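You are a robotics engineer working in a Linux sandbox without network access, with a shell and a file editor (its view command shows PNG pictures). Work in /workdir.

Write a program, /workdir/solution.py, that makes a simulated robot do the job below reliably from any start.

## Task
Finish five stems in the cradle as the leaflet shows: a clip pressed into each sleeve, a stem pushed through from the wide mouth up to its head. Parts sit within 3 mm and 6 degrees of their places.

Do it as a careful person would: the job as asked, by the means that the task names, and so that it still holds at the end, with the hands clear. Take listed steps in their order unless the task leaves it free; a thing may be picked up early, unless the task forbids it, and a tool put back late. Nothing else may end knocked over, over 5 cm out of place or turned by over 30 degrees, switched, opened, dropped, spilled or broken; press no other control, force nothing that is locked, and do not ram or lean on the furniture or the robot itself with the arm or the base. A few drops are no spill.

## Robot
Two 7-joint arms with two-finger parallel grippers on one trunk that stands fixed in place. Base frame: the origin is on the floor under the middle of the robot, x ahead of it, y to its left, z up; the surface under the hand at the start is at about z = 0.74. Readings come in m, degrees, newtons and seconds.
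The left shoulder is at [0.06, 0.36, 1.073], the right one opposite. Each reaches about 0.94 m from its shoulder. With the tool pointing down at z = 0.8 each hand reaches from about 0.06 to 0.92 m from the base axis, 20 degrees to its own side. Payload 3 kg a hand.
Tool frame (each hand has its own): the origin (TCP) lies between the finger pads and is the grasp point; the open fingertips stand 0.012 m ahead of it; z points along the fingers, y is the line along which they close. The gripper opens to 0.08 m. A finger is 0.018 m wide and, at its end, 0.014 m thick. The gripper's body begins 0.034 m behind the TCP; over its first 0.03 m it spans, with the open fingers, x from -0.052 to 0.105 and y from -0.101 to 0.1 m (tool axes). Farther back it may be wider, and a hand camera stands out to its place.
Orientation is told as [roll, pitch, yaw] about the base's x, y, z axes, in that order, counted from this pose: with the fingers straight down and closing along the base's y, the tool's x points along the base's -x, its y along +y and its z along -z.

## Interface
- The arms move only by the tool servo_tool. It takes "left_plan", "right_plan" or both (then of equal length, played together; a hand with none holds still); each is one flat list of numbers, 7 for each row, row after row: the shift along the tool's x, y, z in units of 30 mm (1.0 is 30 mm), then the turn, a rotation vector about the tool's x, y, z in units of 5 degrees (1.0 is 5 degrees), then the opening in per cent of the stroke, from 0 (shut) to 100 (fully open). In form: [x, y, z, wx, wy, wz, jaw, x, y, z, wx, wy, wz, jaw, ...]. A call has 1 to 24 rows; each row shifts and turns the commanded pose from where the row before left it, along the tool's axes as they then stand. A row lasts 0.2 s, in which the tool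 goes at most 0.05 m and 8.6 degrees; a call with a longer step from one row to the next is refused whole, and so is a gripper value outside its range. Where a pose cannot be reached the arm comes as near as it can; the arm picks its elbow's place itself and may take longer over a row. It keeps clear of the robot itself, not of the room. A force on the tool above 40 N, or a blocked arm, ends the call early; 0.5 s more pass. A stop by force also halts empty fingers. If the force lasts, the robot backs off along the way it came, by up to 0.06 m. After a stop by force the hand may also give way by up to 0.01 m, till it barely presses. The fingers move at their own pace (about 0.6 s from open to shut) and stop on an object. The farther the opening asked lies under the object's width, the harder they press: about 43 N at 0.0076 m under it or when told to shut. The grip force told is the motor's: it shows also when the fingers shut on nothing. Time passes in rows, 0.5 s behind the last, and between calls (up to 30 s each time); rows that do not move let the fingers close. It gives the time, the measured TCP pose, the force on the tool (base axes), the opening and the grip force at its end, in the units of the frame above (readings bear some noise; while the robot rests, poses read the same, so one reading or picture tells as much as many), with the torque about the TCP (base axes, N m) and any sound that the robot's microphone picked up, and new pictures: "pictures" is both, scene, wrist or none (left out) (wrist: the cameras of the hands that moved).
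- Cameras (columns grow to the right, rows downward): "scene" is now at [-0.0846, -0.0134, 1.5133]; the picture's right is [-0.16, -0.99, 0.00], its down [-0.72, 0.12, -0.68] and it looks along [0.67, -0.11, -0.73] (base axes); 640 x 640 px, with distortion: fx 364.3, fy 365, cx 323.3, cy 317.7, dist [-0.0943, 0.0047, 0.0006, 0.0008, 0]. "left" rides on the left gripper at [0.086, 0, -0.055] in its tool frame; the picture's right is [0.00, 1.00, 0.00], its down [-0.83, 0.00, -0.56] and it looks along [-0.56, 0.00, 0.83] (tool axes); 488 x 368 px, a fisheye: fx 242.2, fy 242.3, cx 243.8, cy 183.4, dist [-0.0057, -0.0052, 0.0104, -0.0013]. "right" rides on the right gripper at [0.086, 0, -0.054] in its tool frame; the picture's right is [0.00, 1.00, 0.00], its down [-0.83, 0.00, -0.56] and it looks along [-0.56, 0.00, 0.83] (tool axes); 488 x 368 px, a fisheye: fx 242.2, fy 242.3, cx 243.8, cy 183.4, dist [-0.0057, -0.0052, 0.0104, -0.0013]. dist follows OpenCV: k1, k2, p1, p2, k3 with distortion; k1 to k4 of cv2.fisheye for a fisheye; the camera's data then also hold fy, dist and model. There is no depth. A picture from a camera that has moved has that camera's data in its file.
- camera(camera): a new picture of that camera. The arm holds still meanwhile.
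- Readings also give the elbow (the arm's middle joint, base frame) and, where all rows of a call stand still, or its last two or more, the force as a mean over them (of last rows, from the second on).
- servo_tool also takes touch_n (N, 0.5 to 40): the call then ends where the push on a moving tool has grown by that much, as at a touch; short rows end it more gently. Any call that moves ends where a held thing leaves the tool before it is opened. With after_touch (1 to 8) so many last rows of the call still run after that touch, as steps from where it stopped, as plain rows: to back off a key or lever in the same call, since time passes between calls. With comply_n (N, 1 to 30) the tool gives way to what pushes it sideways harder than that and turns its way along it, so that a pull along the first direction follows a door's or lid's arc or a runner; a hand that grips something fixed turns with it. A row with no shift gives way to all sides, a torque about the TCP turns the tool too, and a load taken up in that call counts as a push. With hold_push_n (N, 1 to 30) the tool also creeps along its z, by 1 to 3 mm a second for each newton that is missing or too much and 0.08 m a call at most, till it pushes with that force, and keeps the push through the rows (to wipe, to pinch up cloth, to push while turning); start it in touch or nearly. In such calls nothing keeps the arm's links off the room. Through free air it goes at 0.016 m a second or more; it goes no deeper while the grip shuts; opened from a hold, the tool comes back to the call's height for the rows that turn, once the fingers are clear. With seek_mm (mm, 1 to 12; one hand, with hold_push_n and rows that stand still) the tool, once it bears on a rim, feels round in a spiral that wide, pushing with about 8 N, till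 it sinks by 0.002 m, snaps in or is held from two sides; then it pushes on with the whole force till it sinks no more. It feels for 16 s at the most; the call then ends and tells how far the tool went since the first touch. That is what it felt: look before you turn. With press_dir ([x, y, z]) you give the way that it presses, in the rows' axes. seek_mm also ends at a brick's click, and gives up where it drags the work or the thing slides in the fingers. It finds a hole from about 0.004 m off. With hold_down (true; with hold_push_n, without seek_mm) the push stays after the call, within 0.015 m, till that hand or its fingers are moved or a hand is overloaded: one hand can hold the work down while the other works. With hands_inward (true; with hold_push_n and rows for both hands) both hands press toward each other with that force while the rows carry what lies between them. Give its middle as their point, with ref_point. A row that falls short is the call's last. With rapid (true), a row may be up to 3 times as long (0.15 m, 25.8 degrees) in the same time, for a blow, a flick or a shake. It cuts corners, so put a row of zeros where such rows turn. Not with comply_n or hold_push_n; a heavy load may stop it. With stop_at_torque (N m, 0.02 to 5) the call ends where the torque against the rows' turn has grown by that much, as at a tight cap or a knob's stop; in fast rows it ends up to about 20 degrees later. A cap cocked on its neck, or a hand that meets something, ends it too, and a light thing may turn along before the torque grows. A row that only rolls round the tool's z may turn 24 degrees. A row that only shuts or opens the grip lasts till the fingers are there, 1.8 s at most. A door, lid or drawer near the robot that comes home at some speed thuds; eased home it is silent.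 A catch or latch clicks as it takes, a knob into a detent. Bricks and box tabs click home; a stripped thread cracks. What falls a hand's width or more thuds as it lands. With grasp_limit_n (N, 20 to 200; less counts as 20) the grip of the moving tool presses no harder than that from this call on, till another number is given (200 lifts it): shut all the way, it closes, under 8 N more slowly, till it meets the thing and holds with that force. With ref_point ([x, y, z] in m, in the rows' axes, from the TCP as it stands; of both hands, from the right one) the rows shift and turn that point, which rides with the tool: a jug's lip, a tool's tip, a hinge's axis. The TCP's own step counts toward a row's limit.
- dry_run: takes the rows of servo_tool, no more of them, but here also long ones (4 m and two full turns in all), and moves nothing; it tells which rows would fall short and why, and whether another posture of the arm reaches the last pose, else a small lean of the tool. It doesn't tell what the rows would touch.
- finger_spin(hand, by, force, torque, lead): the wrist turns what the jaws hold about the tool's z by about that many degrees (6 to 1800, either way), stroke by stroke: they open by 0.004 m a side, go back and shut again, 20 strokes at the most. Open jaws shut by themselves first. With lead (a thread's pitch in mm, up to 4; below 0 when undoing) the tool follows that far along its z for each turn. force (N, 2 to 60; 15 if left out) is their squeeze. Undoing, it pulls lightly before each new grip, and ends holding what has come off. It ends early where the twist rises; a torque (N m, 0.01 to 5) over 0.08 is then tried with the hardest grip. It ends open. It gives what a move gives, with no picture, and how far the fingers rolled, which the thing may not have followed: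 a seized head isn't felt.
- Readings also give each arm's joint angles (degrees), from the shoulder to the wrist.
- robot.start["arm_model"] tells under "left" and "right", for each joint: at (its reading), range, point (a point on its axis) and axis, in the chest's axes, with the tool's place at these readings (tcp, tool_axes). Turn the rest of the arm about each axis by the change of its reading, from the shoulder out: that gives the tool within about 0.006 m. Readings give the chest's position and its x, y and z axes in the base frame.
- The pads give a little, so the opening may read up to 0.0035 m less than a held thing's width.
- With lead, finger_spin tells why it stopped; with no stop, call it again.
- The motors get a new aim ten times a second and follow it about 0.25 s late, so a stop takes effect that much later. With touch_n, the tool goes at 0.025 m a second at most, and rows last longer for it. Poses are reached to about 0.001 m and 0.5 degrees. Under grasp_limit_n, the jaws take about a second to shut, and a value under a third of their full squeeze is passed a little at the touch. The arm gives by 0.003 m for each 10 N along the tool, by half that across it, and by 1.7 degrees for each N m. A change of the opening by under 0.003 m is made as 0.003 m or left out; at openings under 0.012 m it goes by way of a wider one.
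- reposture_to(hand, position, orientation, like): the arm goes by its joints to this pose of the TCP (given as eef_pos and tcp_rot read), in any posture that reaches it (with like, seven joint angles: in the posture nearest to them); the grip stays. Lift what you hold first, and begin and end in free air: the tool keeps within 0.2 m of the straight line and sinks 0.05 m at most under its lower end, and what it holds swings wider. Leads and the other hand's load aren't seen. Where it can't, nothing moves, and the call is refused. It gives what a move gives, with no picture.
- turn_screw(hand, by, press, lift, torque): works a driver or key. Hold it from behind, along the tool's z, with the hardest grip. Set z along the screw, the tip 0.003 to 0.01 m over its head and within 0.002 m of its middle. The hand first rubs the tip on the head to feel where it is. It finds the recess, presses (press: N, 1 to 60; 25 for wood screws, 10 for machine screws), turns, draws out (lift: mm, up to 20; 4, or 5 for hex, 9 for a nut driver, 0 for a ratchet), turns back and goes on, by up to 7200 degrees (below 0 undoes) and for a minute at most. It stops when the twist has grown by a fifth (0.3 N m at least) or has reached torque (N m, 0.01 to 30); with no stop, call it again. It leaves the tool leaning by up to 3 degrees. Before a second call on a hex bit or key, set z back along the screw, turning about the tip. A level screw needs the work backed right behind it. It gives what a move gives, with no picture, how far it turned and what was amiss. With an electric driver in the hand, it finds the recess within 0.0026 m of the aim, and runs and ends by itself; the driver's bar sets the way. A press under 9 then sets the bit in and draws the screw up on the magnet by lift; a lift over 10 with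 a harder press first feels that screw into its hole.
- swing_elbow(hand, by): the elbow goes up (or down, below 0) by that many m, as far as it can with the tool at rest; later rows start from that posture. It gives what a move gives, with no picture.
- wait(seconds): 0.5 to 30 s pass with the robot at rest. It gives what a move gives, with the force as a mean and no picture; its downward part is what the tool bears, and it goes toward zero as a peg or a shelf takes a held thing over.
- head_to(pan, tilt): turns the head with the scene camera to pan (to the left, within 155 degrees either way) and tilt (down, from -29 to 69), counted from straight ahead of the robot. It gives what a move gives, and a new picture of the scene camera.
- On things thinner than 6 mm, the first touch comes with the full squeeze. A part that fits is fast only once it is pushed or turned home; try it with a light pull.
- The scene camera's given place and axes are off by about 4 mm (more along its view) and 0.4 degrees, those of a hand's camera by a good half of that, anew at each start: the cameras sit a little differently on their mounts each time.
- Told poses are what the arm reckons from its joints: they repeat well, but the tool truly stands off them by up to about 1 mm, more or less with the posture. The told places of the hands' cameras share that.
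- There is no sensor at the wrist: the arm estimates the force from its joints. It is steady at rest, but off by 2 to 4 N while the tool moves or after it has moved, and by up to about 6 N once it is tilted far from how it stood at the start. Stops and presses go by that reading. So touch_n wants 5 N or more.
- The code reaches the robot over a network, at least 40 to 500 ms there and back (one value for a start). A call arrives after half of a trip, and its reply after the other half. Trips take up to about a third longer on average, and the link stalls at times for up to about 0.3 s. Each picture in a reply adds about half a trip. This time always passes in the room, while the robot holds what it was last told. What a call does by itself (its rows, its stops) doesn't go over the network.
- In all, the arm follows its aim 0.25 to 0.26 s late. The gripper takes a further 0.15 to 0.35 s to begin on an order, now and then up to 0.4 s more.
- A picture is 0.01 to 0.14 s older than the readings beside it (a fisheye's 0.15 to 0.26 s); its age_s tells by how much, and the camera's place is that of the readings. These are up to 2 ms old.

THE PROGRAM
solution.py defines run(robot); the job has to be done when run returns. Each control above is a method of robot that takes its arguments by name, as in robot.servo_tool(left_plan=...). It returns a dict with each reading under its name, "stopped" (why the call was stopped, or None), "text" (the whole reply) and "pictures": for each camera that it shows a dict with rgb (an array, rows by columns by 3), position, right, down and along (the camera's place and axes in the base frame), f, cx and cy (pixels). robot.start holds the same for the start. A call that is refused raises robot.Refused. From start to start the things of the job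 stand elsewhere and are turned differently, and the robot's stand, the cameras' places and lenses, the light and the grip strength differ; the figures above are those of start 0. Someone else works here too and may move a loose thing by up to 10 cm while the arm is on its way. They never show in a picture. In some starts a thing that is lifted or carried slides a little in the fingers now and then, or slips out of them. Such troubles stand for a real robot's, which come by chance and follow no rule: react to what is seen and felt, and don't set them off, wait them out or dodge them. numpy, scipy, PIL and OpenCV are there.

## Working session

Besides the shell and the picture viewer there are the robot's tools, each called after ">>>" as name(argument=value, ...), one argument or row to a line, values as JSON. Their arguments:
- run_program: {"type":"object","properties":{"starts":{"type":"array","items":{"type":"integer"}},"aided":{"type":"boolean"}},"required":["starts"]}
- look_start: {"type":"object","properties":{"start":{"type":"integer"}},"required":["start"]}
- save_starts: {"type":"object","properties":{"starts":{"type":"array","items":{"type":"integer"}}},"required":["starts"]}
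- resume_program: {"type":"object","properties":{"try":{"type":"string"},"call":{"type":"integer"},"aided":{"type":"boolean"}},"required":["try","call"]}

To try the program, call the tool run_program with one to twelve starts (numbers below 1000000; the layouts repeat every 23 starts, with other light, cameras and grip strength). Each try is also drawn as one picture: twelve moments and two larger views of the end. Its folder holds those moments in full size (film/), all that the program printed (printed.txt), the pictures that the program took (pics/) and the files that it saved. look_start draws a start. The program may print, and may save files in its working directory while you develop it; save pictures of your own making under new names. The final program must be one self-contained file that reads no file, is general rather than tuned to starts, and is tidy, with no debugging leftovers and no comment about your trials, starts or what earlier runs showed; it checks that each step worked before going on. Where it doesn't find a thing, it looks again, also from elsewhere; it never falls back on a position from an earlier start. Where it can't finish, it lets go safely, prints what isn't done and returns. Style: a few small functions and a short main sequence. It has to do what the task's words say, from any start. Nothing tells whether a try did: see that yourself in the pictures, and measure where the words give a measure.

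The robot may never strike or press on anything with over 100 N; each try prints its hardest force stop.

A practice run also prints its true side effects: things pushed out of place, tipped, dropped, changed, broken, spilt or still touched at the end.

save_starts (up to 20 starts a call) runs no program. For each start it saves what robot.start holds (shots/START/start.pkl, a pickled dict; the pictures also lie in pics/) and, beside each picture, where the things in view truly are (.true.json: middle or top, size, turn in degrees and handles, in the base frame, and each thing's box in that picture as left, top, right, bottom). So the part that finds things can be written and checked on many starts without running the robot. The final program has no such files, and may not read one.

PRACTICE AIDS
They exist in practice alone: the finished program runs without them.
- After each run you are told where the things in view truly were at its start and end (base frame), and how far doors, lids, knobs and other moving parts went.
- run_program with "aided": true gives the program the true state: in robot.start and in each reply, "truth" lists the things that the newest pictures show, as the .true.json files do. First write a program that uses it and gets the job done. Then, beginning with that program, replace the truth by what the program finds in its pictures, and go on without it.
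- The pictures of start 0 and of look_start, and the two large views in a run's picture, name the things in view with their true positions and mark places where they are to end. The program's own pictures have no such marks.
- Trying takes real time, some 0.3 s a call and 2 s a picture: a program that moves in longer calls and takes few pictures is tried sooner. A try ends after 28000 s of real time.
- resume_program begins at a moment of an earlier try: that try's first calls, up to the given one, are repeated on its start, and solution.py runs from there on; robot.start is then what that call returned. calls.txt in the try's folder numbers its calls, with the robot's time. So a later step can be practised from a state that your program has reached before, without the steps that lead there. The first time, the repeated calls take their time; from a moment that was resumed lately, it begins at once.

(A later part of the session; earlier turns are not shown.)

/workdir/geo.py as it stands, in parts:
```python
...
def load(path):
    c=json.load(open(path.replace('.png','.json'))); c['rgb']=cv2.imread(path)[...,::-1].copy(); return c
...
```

```bash
cd /workdir && ls && ls src runs && cat src/base.py && cat src/survey_exp.py
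```

```text
calib_dev.py
calib_dev2.py
calib_dev3.py
exp_head.py
geo.py
lib0.py
lib1.py
mont.py
pics
runs
shots
solution.py
src
start0
tmp
up.py
runs:
002_start1
004_start0
005_start0
006_start0
007_start0
008_start0
009_start0
010_start0
011_start0
012_start0
013_start0
014_start0
015_start0
016_start0
017_start1
017_start2
017_start3
017_start4
018_start0
018_start1
018_start10
018_start11
018_start2
018_start3
018_start4
018_start5
018_start6
018_start7
018_start8
018_start9

src:
base.py
survey_exp.py
import cv2
import numpy as np
from scipy.ndimage import map_coordinates
from scipy.optimize import least_squares, minimize
from scipy.spatial.transform import Rotation

UP = np.array([0.0, 0.0, 1.0])
FINGERS_DOWN = np.diag([-1.0, 1.0, -1.0])


# ---------------------------------------------------------------- geometry

def turn(axes, angles):
    return Rotation.from_euler(axes, angles, degrees=True).as_matrix()


def attitude(angles):
    """Tool axes for (yaw, lean, roll). A positive lean raises the camera's side of the hand."""
    yaw, lean, roll = angles
    return turn('ZXY', [yaw, roll, lean]) @ FINGERS_DOWN


def wrap(angle):
    return (angle + 180) % 360 - 180


def bearing(vector):
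    return np.degrees(np.arctan2(vector[1], vector[0]))


def angle_between(a, b):
    return np.degrees(Rotation.from_matrix(a.T @ b).magnitude())


class View:
    """A hand camera's picture; its place is corrected by an offset in the tool's axes."""

    def __init__(self, picture, offset=np.zeros(3)):
        self.rgb = picture['rgb']
        self.place = np.array(picture['position']) * 1000 + offset
        self.axes = np.array([picture[key] for key in ('right', 'down', 'along')], float)
        self.focal = np.array([picture['f'], picture['fy']])
        self.centre = np.array([picture['cx'], picture['cy']])
        self.lens = np.r_[picture['dist'][::-1], 1.0]

    def project(self, points):
        d = (points - self.place) @ self.axes.T
        radius = np.hypot(d[..., 0], d[..., 1]) + 1e-9
        angle = np.arctan2(radius, d[..., 2])
        scale = angle * np.polyval(self.lens, angle ** 2) / radius
        return d[..., :2] * scale[..., None] * self.focal + self.centre


# ---------------------------------------------------------------- the arms

class Hand:
    """One arm. Rows are relative, so the commanded pose (aim, aim_axes) is kept here."""

    def __init__(self, robot, name):
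        self.robot, self.name = robot, name
        self.side = 1 if name == 'left' else -1
        self.shoulder = (np.array(robot.start['chest position'])
                         + robot.start['arm_model'][name]['point'][0]) * 1000
        self.offset = np.zeros(3)
        self.read(robot.start)
        self.jaw = self.gap
        self.sync()

    def read(self, reply):
        self.p = np.array(reply[self.name + '_eef_pos']) * 1000
        self.axes = turn('xyz', reply[self.name + '_tcp_rot']) @ FINGERS_DOWN
        self.gap = reply[self.name + '_finger_gap'] * 1000
        self.force = np.array(reply[self.name + '_contact_force'])
        self.twist = reply[self.name + '_joint angles'][6]
        self.text = reply['text']

    def sync(self):
        self.aim, self.aim_axes = self.p, self.axes
        yaw, roll, lean = Rotation.from_matrix(self.axes @ FINGERS_DOWN).as_euler('ZXY', degrees=True)
        rough = bearing(self.p - self.shoulder) + self.side * self.twist
        self.angles = np.array([rough + wrap(yaw - rough), lean, roll])

    def rows(self, way, step, swing):
        """Servo rows through a list of (place, angles), from the commanded pose on."""
        rows, p, axes, angles = [], self.aim, self.aim_axes, self.angles
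        for goal, goal_angles in way:
            start, change = p, np.subtract(goal_angles, angles)
            count = int(np.ceil(max(np.linalg.norm(goal - p) / step, np.linalg.norm(change) / swing, 1)))
            for share in np.arange(1, count + 1) / count:
                next_p, next_axes = start + (goal - start) * share, attitude(angles + change * share)
                spin = Rotation.from_matrix(axes.T @ next_axes).as_rotvec(degrees=True)
                rows.append(np.r_[axes.T @ (next_p - p) / 30, spin / 5, np.clip(self.jaw / 0.8, 0, 100)])
                p, axes = next_p, next_axes
            angles = angles + change
        return rows

    def follow(self, way, jaw=None, step=40, swing=8, rest=0, **options):
        """Moves through the poses; False if the move was stopped."""
        self.jaw = self.jaw if jaw is None else jaw
        rows = self.rows(way + way[-1:] * rest, step, swing)
        stopped = False
        while rows and not stopped:
            plan = {self.name + '_plan': np.ravel(rows[:24]).tolist()}
            reply = self.robot.servo_tool(**plan, **options)
            self.read(reply)
            stopped, rows = bool(reply['stopped']) or 'out of reach' in self.text, rows[24:]
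        self.aim, self.angles = np.array(way[-1][0], float), np.array(way[-1][1], float)
        self.aim_axes = attitude(self.angles)
        if stopped:
            self.sync()
        return not stopped

    def go(self, p, angles=None, **options):
        return self.follow([(p, self.angles if angles is None else angles)], **options)

    def look(self):
        reply = self.robot.camera(camera=self.name)
        self.truth = reply.get('truth')
        return View(reply['pictures'][self.name], self.axes @ self.offset)

    def reaches(self, p, angles):
        """Whether the wrist is within the arm's length and the last joints within their ranges."""
        along = attitude(angles)[:, 2]
        to_wrist = p - 207 * along - self.shoulder
        span = np.hypot(to_wrist @ along, np.linalg.norm(np.cross(to_wrist, along)) - 88)
        twist = self.side * (bearing(to_wrist) - angles[0])
        return 330 < span < 711 and -95 < twist < 185
import pickle
CAM=np.array([86,0,-54.5])
PTS=np.array([[107,20,-48],[107,-20,-48],[107,0,-79],[21,100,-34],[21,-100,-34],[-21,100,-34],[-21,-100,-34],[9,55,12],[9,-55,12],[-9,55,12],[-9,-55,12],[-52,0,-41]])
def wall(pts): return (pts[:,0]>900+(pts[:,2]-740)*0.55).any()
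def travel(h,p,a):
    n=int(np.ceil(max(np.linalg.norm(p-h.aim)/38,np.linalg.norm(a-h.angles)/7.8,1))); way=[]
    for s in np.arange(n+1)/n:
        q=h.aim+(p-h.aim)*s; b=h.angles+(a-h.angles)*s; o=PTS@attitude(b).T
        q[2]=max(q[2],800-o[:,2].min()); inw=np.r_[(h.shoulder-q)[:2],0]; inw/=np.linalg.norm(inw)
        for _ in range(60):
            if h.reaches(q,b) and not wall(q+o): break
            q=q+4*inw
        way.append((q,b))
    return h.follow(way+[(p,a)],step=48,swing=8.4,rest=1)
def view_pose(h,point,height):
    best=None
    for yaw in np.arange(-220,221,10.):
        for lean in (20,10,34):
            a=np.array([yaw,lean,0]); R=attitude(a); p=point+UP*height-R@CAM; pts=p+PTS@R.T
            if not h.reaches(p,a) or wall(pts) or pts[:,2].min()<785: continue
            c=abs(yaw-h.angles[0])+abs(lean-20)+0.3*abs(yaw+h.side*160)
            if best is None or c<best[0]: best=(c,p,a)
    return best
def run(robot):
    H={n:Hand(robot,n) for n in ('left','right')}; log=[]; things={}
    def shot(h,tag):
        v=h.look(); log.append(dict(tag=tag,hand=h.name,p=h.p,axes=h.axes,gap=h.gap,truth=h.truth,place=v.place))
        for t in h.truth:
            if t['name'] in('roller clip','bare sleeve'): things[tuple(t['centre'])]=t
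    def visit(h,pt,height,tag):
        b=view_pose(h,np.array(pt,float),height)
        if b is None: print('no view',h.name,pt); return False
        if not travel(h,b[1],b[2]): print('stopped',h.name,pt,b[1:],h.text[-300:])
        shot(h,tag); return True
    done=set()
    for h,ys,xs in ((H['right'],(-250,-50),(660,840)),(H['left'],(350,150),(660,840))):
        other=H['left' if h.name=='right' else 'right']
        travel(other,np.array([550.,other.side*480,1000]),other.angles)
        for x,y in ((xs[0],ys[0]),(xs[0],ys[1]),(xs[1],ys[1]),(xs[1],ys[0])): visit(h,[x,y,740],230,'survey')
        todo=[k for k in things if k not in done and (h.name=='left' or k[1]<0.02)]
        todo.sort(key=lambda k:-k[0])
        for k in todo:
            if things[k]['name']=='bare sleeve' and sum(things[d]['name']=='bare sleeve' for d in done)>=2: continue
            if visit(h,[k[0]*1000,k[1]*1000,740],142,things[k]['name']): done.add(k)
    pickle.dump(log,open('log.pkl','wb'))
```

```bash
cd /workdir && cat geo.py mont.py calib_dev.py && cat shots/0/pics/000_scene.true.json | head -c 5000; ls shots/0/pics
```

```text
import numpy as np, cv2, pickle, json
def project(cam, P):
    P=np.asarray(P,float); d=P-np.asarray(cam['position'])
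    x=d@np.asarray(cam['right']); y=d@np.asarray(cam['down']); z=d@np.asarray(cam['along'])
    k=cam['dist']
    if cam['model']=='fisheye':
        r=np.hypot(x,y)+1e-12; th=np.arctan2(r,z); t2=th*th
        s=th*(1+t2*(k[0]+t2*(k[1]+t2*(k[2]+t2*k[3]))))/r
        u,v=x*s,y*s
    else:
        a,b=x/z,y/z; r2=a*a+b*b; s=1+r2*(k[0]+r2*(k[1]+r2*k[4]))
        u=a*s+2*k[2]*a*b+k[3]*(r2+2*a*a); v=b*s+k[2]*(r2+2*b*b)+2*k[3]*a*b
    return np.stack([cam['f']*u+cam['cx'],cam['fy']*v+cam['cy']],-1)
def ortho(cam,x0,x1,y0,y1,z,res):
    xs=np.arange(x1,x0,-res); ys=np.arange(y1,y0,-res)
    X,Y=np.meshgrid(xs,ys,indexing='ij')
    uv=project(cam,np.stack([X,Y,np.full_like(X,z)],-1)).astype(np.float32)
    return cv2.remap(cam['rgb'],uv[...,0],uv[...,1],cv2.INTER_CUBIC)
def load(path):
    c=json.load(open(path.replace('.png','.json'))); c['rgb']=cv2.imread(path)[...,::-1].copy(); return c
def ray(cam,uv):
    uv=np.asarray(uv,float)
    a=(uv[...,0]-cam['cx'])/cam['f']; b=(uv[...,1]-cam['cy'])/cam['fy']; k=cam['dist']
    if cam['model']=='fisheye':
        r=np.hypot(a,b)+1e-12; th=r.copy()
        for _ in range(8):
            t2=th*th; th=r/(1+t2*(k[0]+t2*(k[1]+t2*(k[2]+t2*k[3]))))
        x,y,z=a/r*np.sin(th),b/r*np.sin(th),np.cos(th)
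    else:
        x,y=a.copy(),b.copy()
        for _ in range(10):
            r2=x*x+y*y; s=1+r2*(k[0]+r2*(k[1]+r2*k[4]))
            x,y=(a-2*k[2]*x*y-k[3]*(r2+2*x*x))/s,(b-k[2]*(r2+2*y*y)-2*k[3]*x*y)/s
        z=np.ones_like(x)
    d=x[...,None]*np.array(cam['right'])+y[...,None]*np.array(cam['down'])+z[...,None]*np.array(cam['along'])
    return d/np.linalg.norm(d,axis=-1,keepdims=True)
def on_plane(cam,uv,z):
    d=ray(cam,uv); c=np.array(cam['position']); return c+d*((z-c[2])/d[...,2])[...,None]
def tri(obs):
    A=np.zeros((3,3)); b=np.zeros(3)
    for cam,uv in obs:
        d=ray(cam,np.array([uv],float))[0]; M=np.eye(3)-np.outer(d,d); A+=M; b+=M@np.array(cam['position'])
    P=np.linalg.solve(A,b)
    return P,[np.round(project(c,P)-uv,1) for c,uv in obs]
def plane(cam,o,u,v,w,h,res):
    a=np.arange(0,w,res); b=np.arange(0,h,res)
    P=np.array(o)+a[None,:,None]*np.array(u)+b[:,None,None]*np.array(v)
    uv=project(cam,P).astype(np.float32)
    return cv2.remap(cam['rgb'],uv[...,0],uv[...,1],cv2.INTER_CUBIC)
def grid(im,res,u0,v0,step=0.01,g=0.55,lines=True):
    im=np.ascontiguousarray((255*(im[...,::-1]/255.)**g).astype(np.uint8)); ov=im.copy()
    for k in np.arange(np.ceil(u0/step)*step,u0+im.shape[1]*res,step):
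        x=int(round((k-u0)/res)); cv2.line(ov,(x,0),(x,im.shape[0] if lines else 8),(0,255,0),1)
        cv2.putText(im,str(round(k*1000)),(x+2,12),0,0.4,(0,0,255),1)
    for k in np.arange(np.ceil(v0/step)*step,v0+im.shape[0]*res,step):
        y=int(round((k-v0)/res)); cv2.line(ov,(0,y),(im.shape[1] if lines else 8,y),(0,255,0),1)
        cv2.putText(im,str(round(k*1000)),(2,y-2),0,0.4,(0,0,255),1)
    return cv2.addWeighted(im,0.75,ov,0.25,0)
def local(cam,c,yaw,z,hw,hh,res,step=0.005,**k):
    u=np.array([np.cos(np.radians(yaw)),np.sin(np.radians(yaw)),0]); v=np.array([u[1],-u[0],0])
    o=np.array([c[0],c[1],z])-u*hw-v*hh
    return grid(plane(cam,o,u,v,2*hw-1e-9,2*hh-1e-9,res),res,-hw,-hh,step,**k)
import sys,cv2,numpy as np
# mont.py out scale cols gamma x0 y0 w h files...   (crop in the 180-degree turned picture)
out,s,cols,g=sys.argv[1],float(sys.argv[2]),int(sys.argv[3]),float(sys.argv[4]); x0,y0,w,h=map(int,sys.argv[5:9])
ims=[]
for f in sys.argv[9:]:
    im=cv2.imread(f)[::-1,::-1][y0:y0+h,x0:x0+w]
    im=cv2.resize((255*(im/255.)**g).astype(np.uint8),None,fx=s,fy=s,interpolation=cv2.INTER_CUBIC)
    cv2.putText(im,f.split('/')[-1][:-4],(3,14),0,0.5,(0,255,255),1); ims.append(im)
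while len(ims)%cols: ims.append(ims[0]*0)
cv2.imwrite(out,np.vstack([np.hstack(ims[i:i+cols]) for i in range(0,len(ims),cols)]))
from geo import *
from lib1 import rot
from scipy.optimize import minimize
from scipy.ndimage import map_coordinates
from scipy.spatial.transform import Rotation as Rot
def toolcam(c,p,R):
    d=dict(c); d['position']=R.T@(np.array(c['position'])-p)
    for k in ('right','down','along'): d[k]=R.T@np.array(c[k])
    return d
def edges(g,G,n=12):
    z0,t1,t2,t3,t4,xb,zb,w=np.array(G)/1000; out=[];u=np.linspace(0.12,0.88,n)[:,None]
    for s in (1,-1):
        for a,b,d in [((w,s*(g+t1),z0),(xb,s*(g+t2),z0+zb),(0,s,0)),((-w,s*(g+t3),z0),(w,s*(g+t4),z0),(0,s,0)),
                      ((-w,s*(g+.001),z0),(-w,s*(g+t3),z0),(0,0,-1)),((xb,s*(g+.002),z0+zb),(xb,s*(g+t2),z0+zb),(0,0,1))]:
            a,b=np.array(a),np.array(b); out.append(np.stack([a+(b-a)*u,np.tile((b-a),(n,1)),np.tile(d,(n,1))],1))
    return np.concatenate(out)
def shifted(c,q):
    d=dict(c); Rr=Rot.from_rotvec(np.array(c['along'])*np.radians(q[3]/2)).as_matrix()
    d['position']=c['position']+np.array(q[:3])/1000
    for k in ('right','down','along'): d[k]=Rr@c[k]
    return d
def contrast(c,im,E,d=0.8):
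    p=project(c,E[:,0]); t=project(c,E[:,0]+E[:,1]*1e-3)-p; o=project(c,E[:,0]+E[:,2]*1e-4)-p
    n=t[:,::-1]*[1,-1]; n*=(np.sign((n*o).sum(1))/np.linalg.norm(n,axis=1))[:,None]
    f=lambda q:map_coordinates(im,q[:,::-1].T,order=1,mode='nearest')
    return f(p+n*d)-f(p-n*d)
def prep(c):
    g=np.sqrt(c['rgb'].astype(np.float32).mean(2)/255)
    return [cv2.GaussianBlur(g,(0,0),s) for s in (3,1.5,0.8)]
def fit(c,ims,g,G,q=None):
    E=edges(g,G); lv=zip(ims,(3,1.5,0.9),(1.5,.5,.2))
    if q is None: q=np.zeros(4)
    else: lv=list(lv)[2:]
    for im,d,st in lv:
        r=minimize(lambda q:-np.tanh(contrast(shifted(c,q),im,E,d)/0.25).mean(),q,method='Nelder-Mead',options=dict(initial_simplex=np.vstack([q,q+np.eye(4)*st]),xatol=0.01,fatol=1e-5)); q=r.x
    return q,-r.fun
{"time_s": 0.0, "things": [{"name": "bare sleeve", "centre": [0.587, 0.191, 0.748], "size": [0.068, 0.023, 0.017], "yaw": 5.0, "tilt": 0, "foot_top_z": [0.74, 0.757], "box": [205, 329, 213, 352]}, {"name": "bare stem", "centre": [0.7, -0.21, 0.755], "size": [0.203, 0.012, 0.008], "yaw": 6.0, "tilt": 0, "foot_top_z": [0.751, 0.759], "box": [333, 273, 355, 319]}, {"name": "bare sleeve", "centre": [0.587, 0.114, 0.748], "size": [0.068, 0.023, 0.017], "yaw": 165.0, "tilt": 0, "foot_top_z": [0.74, 0.757], "box": [231, 326, 243, 349]}, {"name": "bare stem", "centre": [0.702, -0.245, 0.755], "size": [0.203, 0.012, 0.008], "yaw": 4.0, "tilt": 0, "foot_top_z": [0.751, 0.759], "box": [345, 271, 367, 317]}, {"name": "bare sleeve", "centre": [0.849, 0.142, 0.748], "size": [0.068, 0.023, 0.017], "yaw": -135.0, "tilt": 0, "foot_top_z": [0.74, 0.757], "box": [219, 271, 237, 284]}, {"name": "bare stem", "centre": [0.704, -0.281, 0.755], "size": [0.203, 0.012, 0.008], "yaw": 3.0, "tilt": 0, "foot_top_z": [0.751, 0.759],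 "box": [355, 270, 378, 315]}, {"name": "bare sleeve", "centre": [0.725, 0.118, 0.748], "size": [0.068, 0.023, 0.017], "yaw": -28.0, "tilt": 0, "foot_top_z": [0.74, 0.757], "box": [227, 293, 243, 313]}, {"name": "bare stem", "centre": [0.706, -0.317, 0.755], "size": [0.203, 0.012, 0.008], "yaw": 2.0, "tilt": 0, "foot_top_z": [0.751, 0.759], "box": [367, 268, 390, 314]}, {"name": "bare sleeve", "centre": [0.795, 0.307, 0.748], "size": [0.068, 0.023, 0.017], "yaw": 124.0, "tilt": 0, "foot_top_z": [0.74, 0.757], "box": [165, 287, 186, 301]}, {"name": "bare stem", "centre": [0.708, -0.353, 0.755], "size": [0.203, 0.012, 0.008], "yaw": 0.0, "tilt": 0, "foot_top_z": [0.751, 0.759], "box": [378, 267, 400, 311]}, {"name": "roller clip", "centre": [0.708, 0.245, 0.742], "size": [0.012, 0.008, 0.005], "yaw": -179.0, "tilt": 0, "foot_top_z": [0.74, 0.745]}, {"name": "tied white cord", "centre": [0.538, -0.235, 0.741], "corners": [[0.485, -0.261, 0.722], [0.485, -0.261, 0.722], [0.599, -0.221, 0.755], [0.599, -0.221, 0.755]], "top_z": 0.755}, {"name": "tied white cord", "centre": [0.539, -0.266, 0.741], "corners": [[0.487, -0.295, 0.72], [0.487, -0.295, 0.72], [0.6, -0.253, 0.755], [0.6, -0.253, 0.755]], "top_z": 0.755}, {"name": "tied white cord", "centre": [0.54, -0.301, 0.74], "corners": [[0.49, -0.333, 0.717], [0.49, -0.333, 0.717], [0.602, -0.287, 0.755], [0.602, -0.287, 0.755]], "top_z": 0.755}, {"name": "tied white cord", "centre": [0.541, -0.336, 0.74], "corners": [[0.493, -0.371, 0.714], [0.493, -0.371, 0.714], [0.604, -0.321, 0.755], [0.604, -0.321, 0.755]], "top_z": 0.755}, {"name": "tied white cord", "centre": [0.543, -0.368, 0.739], "corners": [[0.496, -0.405, 0.712], [0.496, -0.405, 0.712], [0.606, -0.353, 0.755], [0.606, -0.353, 0.755]], "top_z": 0.755}]}000_left.json
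000_left.png
000_left.true.json
000_right.json
000_right.png
000_right.true.json
000_scene.json
000_scene.png
000_scene.true.json
```

View /workdir/start0/pics/000_scene.png

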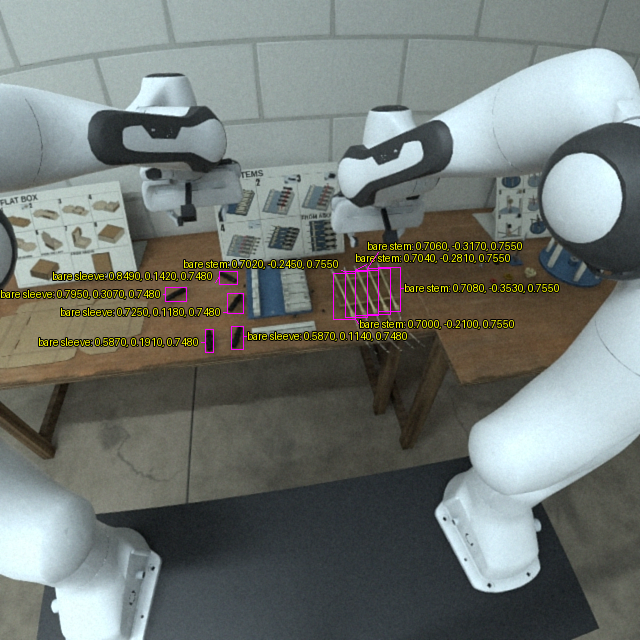

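```bash
cd /workdir && ls runs/018_start0/pics | head -50 | tr '\n' ' ' && python3 - <<'E'
import pickle,glob,numpy as np,cv2
from geo import *
def mosaic(s):
    log=pickle.load(open(f'runs/018_start{s}/log.pkl','rb'))
    fs=sorted(f for f in glob.glob(f'runs/018_start{s}/pics/*.png') if not f.split('/')[-1].startswith('000'))
    return log,fs
log,fs=mosaic(0)
for l,f in zip(log,fs): print(f.split('/')[-1],l['tag'],l['place'].round())
ims=[cv2.imread(f) for l,f in zip(log,fs) if l['tag']=='survey']
cv2.imwrite('tmp/a.png',np.vstack([np.hstack(ims[i:i+3]+[ims[0]*0]*(3-len(ims[i:i+3]))) for i in (0,3,6)]))
E
```

```text
000_left.json 000_left.png 000_right.json 000_right.png 000_scene.json 000_scene.png 004_right.json 004_right.png 006_right.json 006_right.png 009_right.json 009_right.png 011_right.json 011_right.png 014_right.json 014_right.png 016_right.json 016_right.png 019_right.json 019_right.png 023_left.json 023_left.png 026_left.json 026_left.png 029_left.json 029_left.png 031_left.json 031_left.png 034_left.json 034_left.png 036_left.json 036_left.png 039_left.json 039_left.png 041_left.json 041_left.png 004_right.png survey [ 661. -251.  970.]
006_right.png survey [661. -51. 970.]
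009_right.png survey [839. -50. 971.]
011_right.png survey [ 840. -250.  970.]
014_right.png roller clip [ 743. -120.  882.]
016_right.png roller clip [ 652. -140.  882.]
019_right.png roller clip [644. -55. 882.]
023_left.png survey [660. 351. 970.]
026_left.png survey [660. 150. 970.]
029_left.png survey [839. 150. 970.]
031_left.png survey [840. 350. 971.]
034_left.png bare sleeve [848. 142. 881.]
036_left.png roller clip [804.  90. 882.]
039_left.png bare sleeve [794. 308. 882.]
041_left.png roller clip [707. 245. 882.]
```

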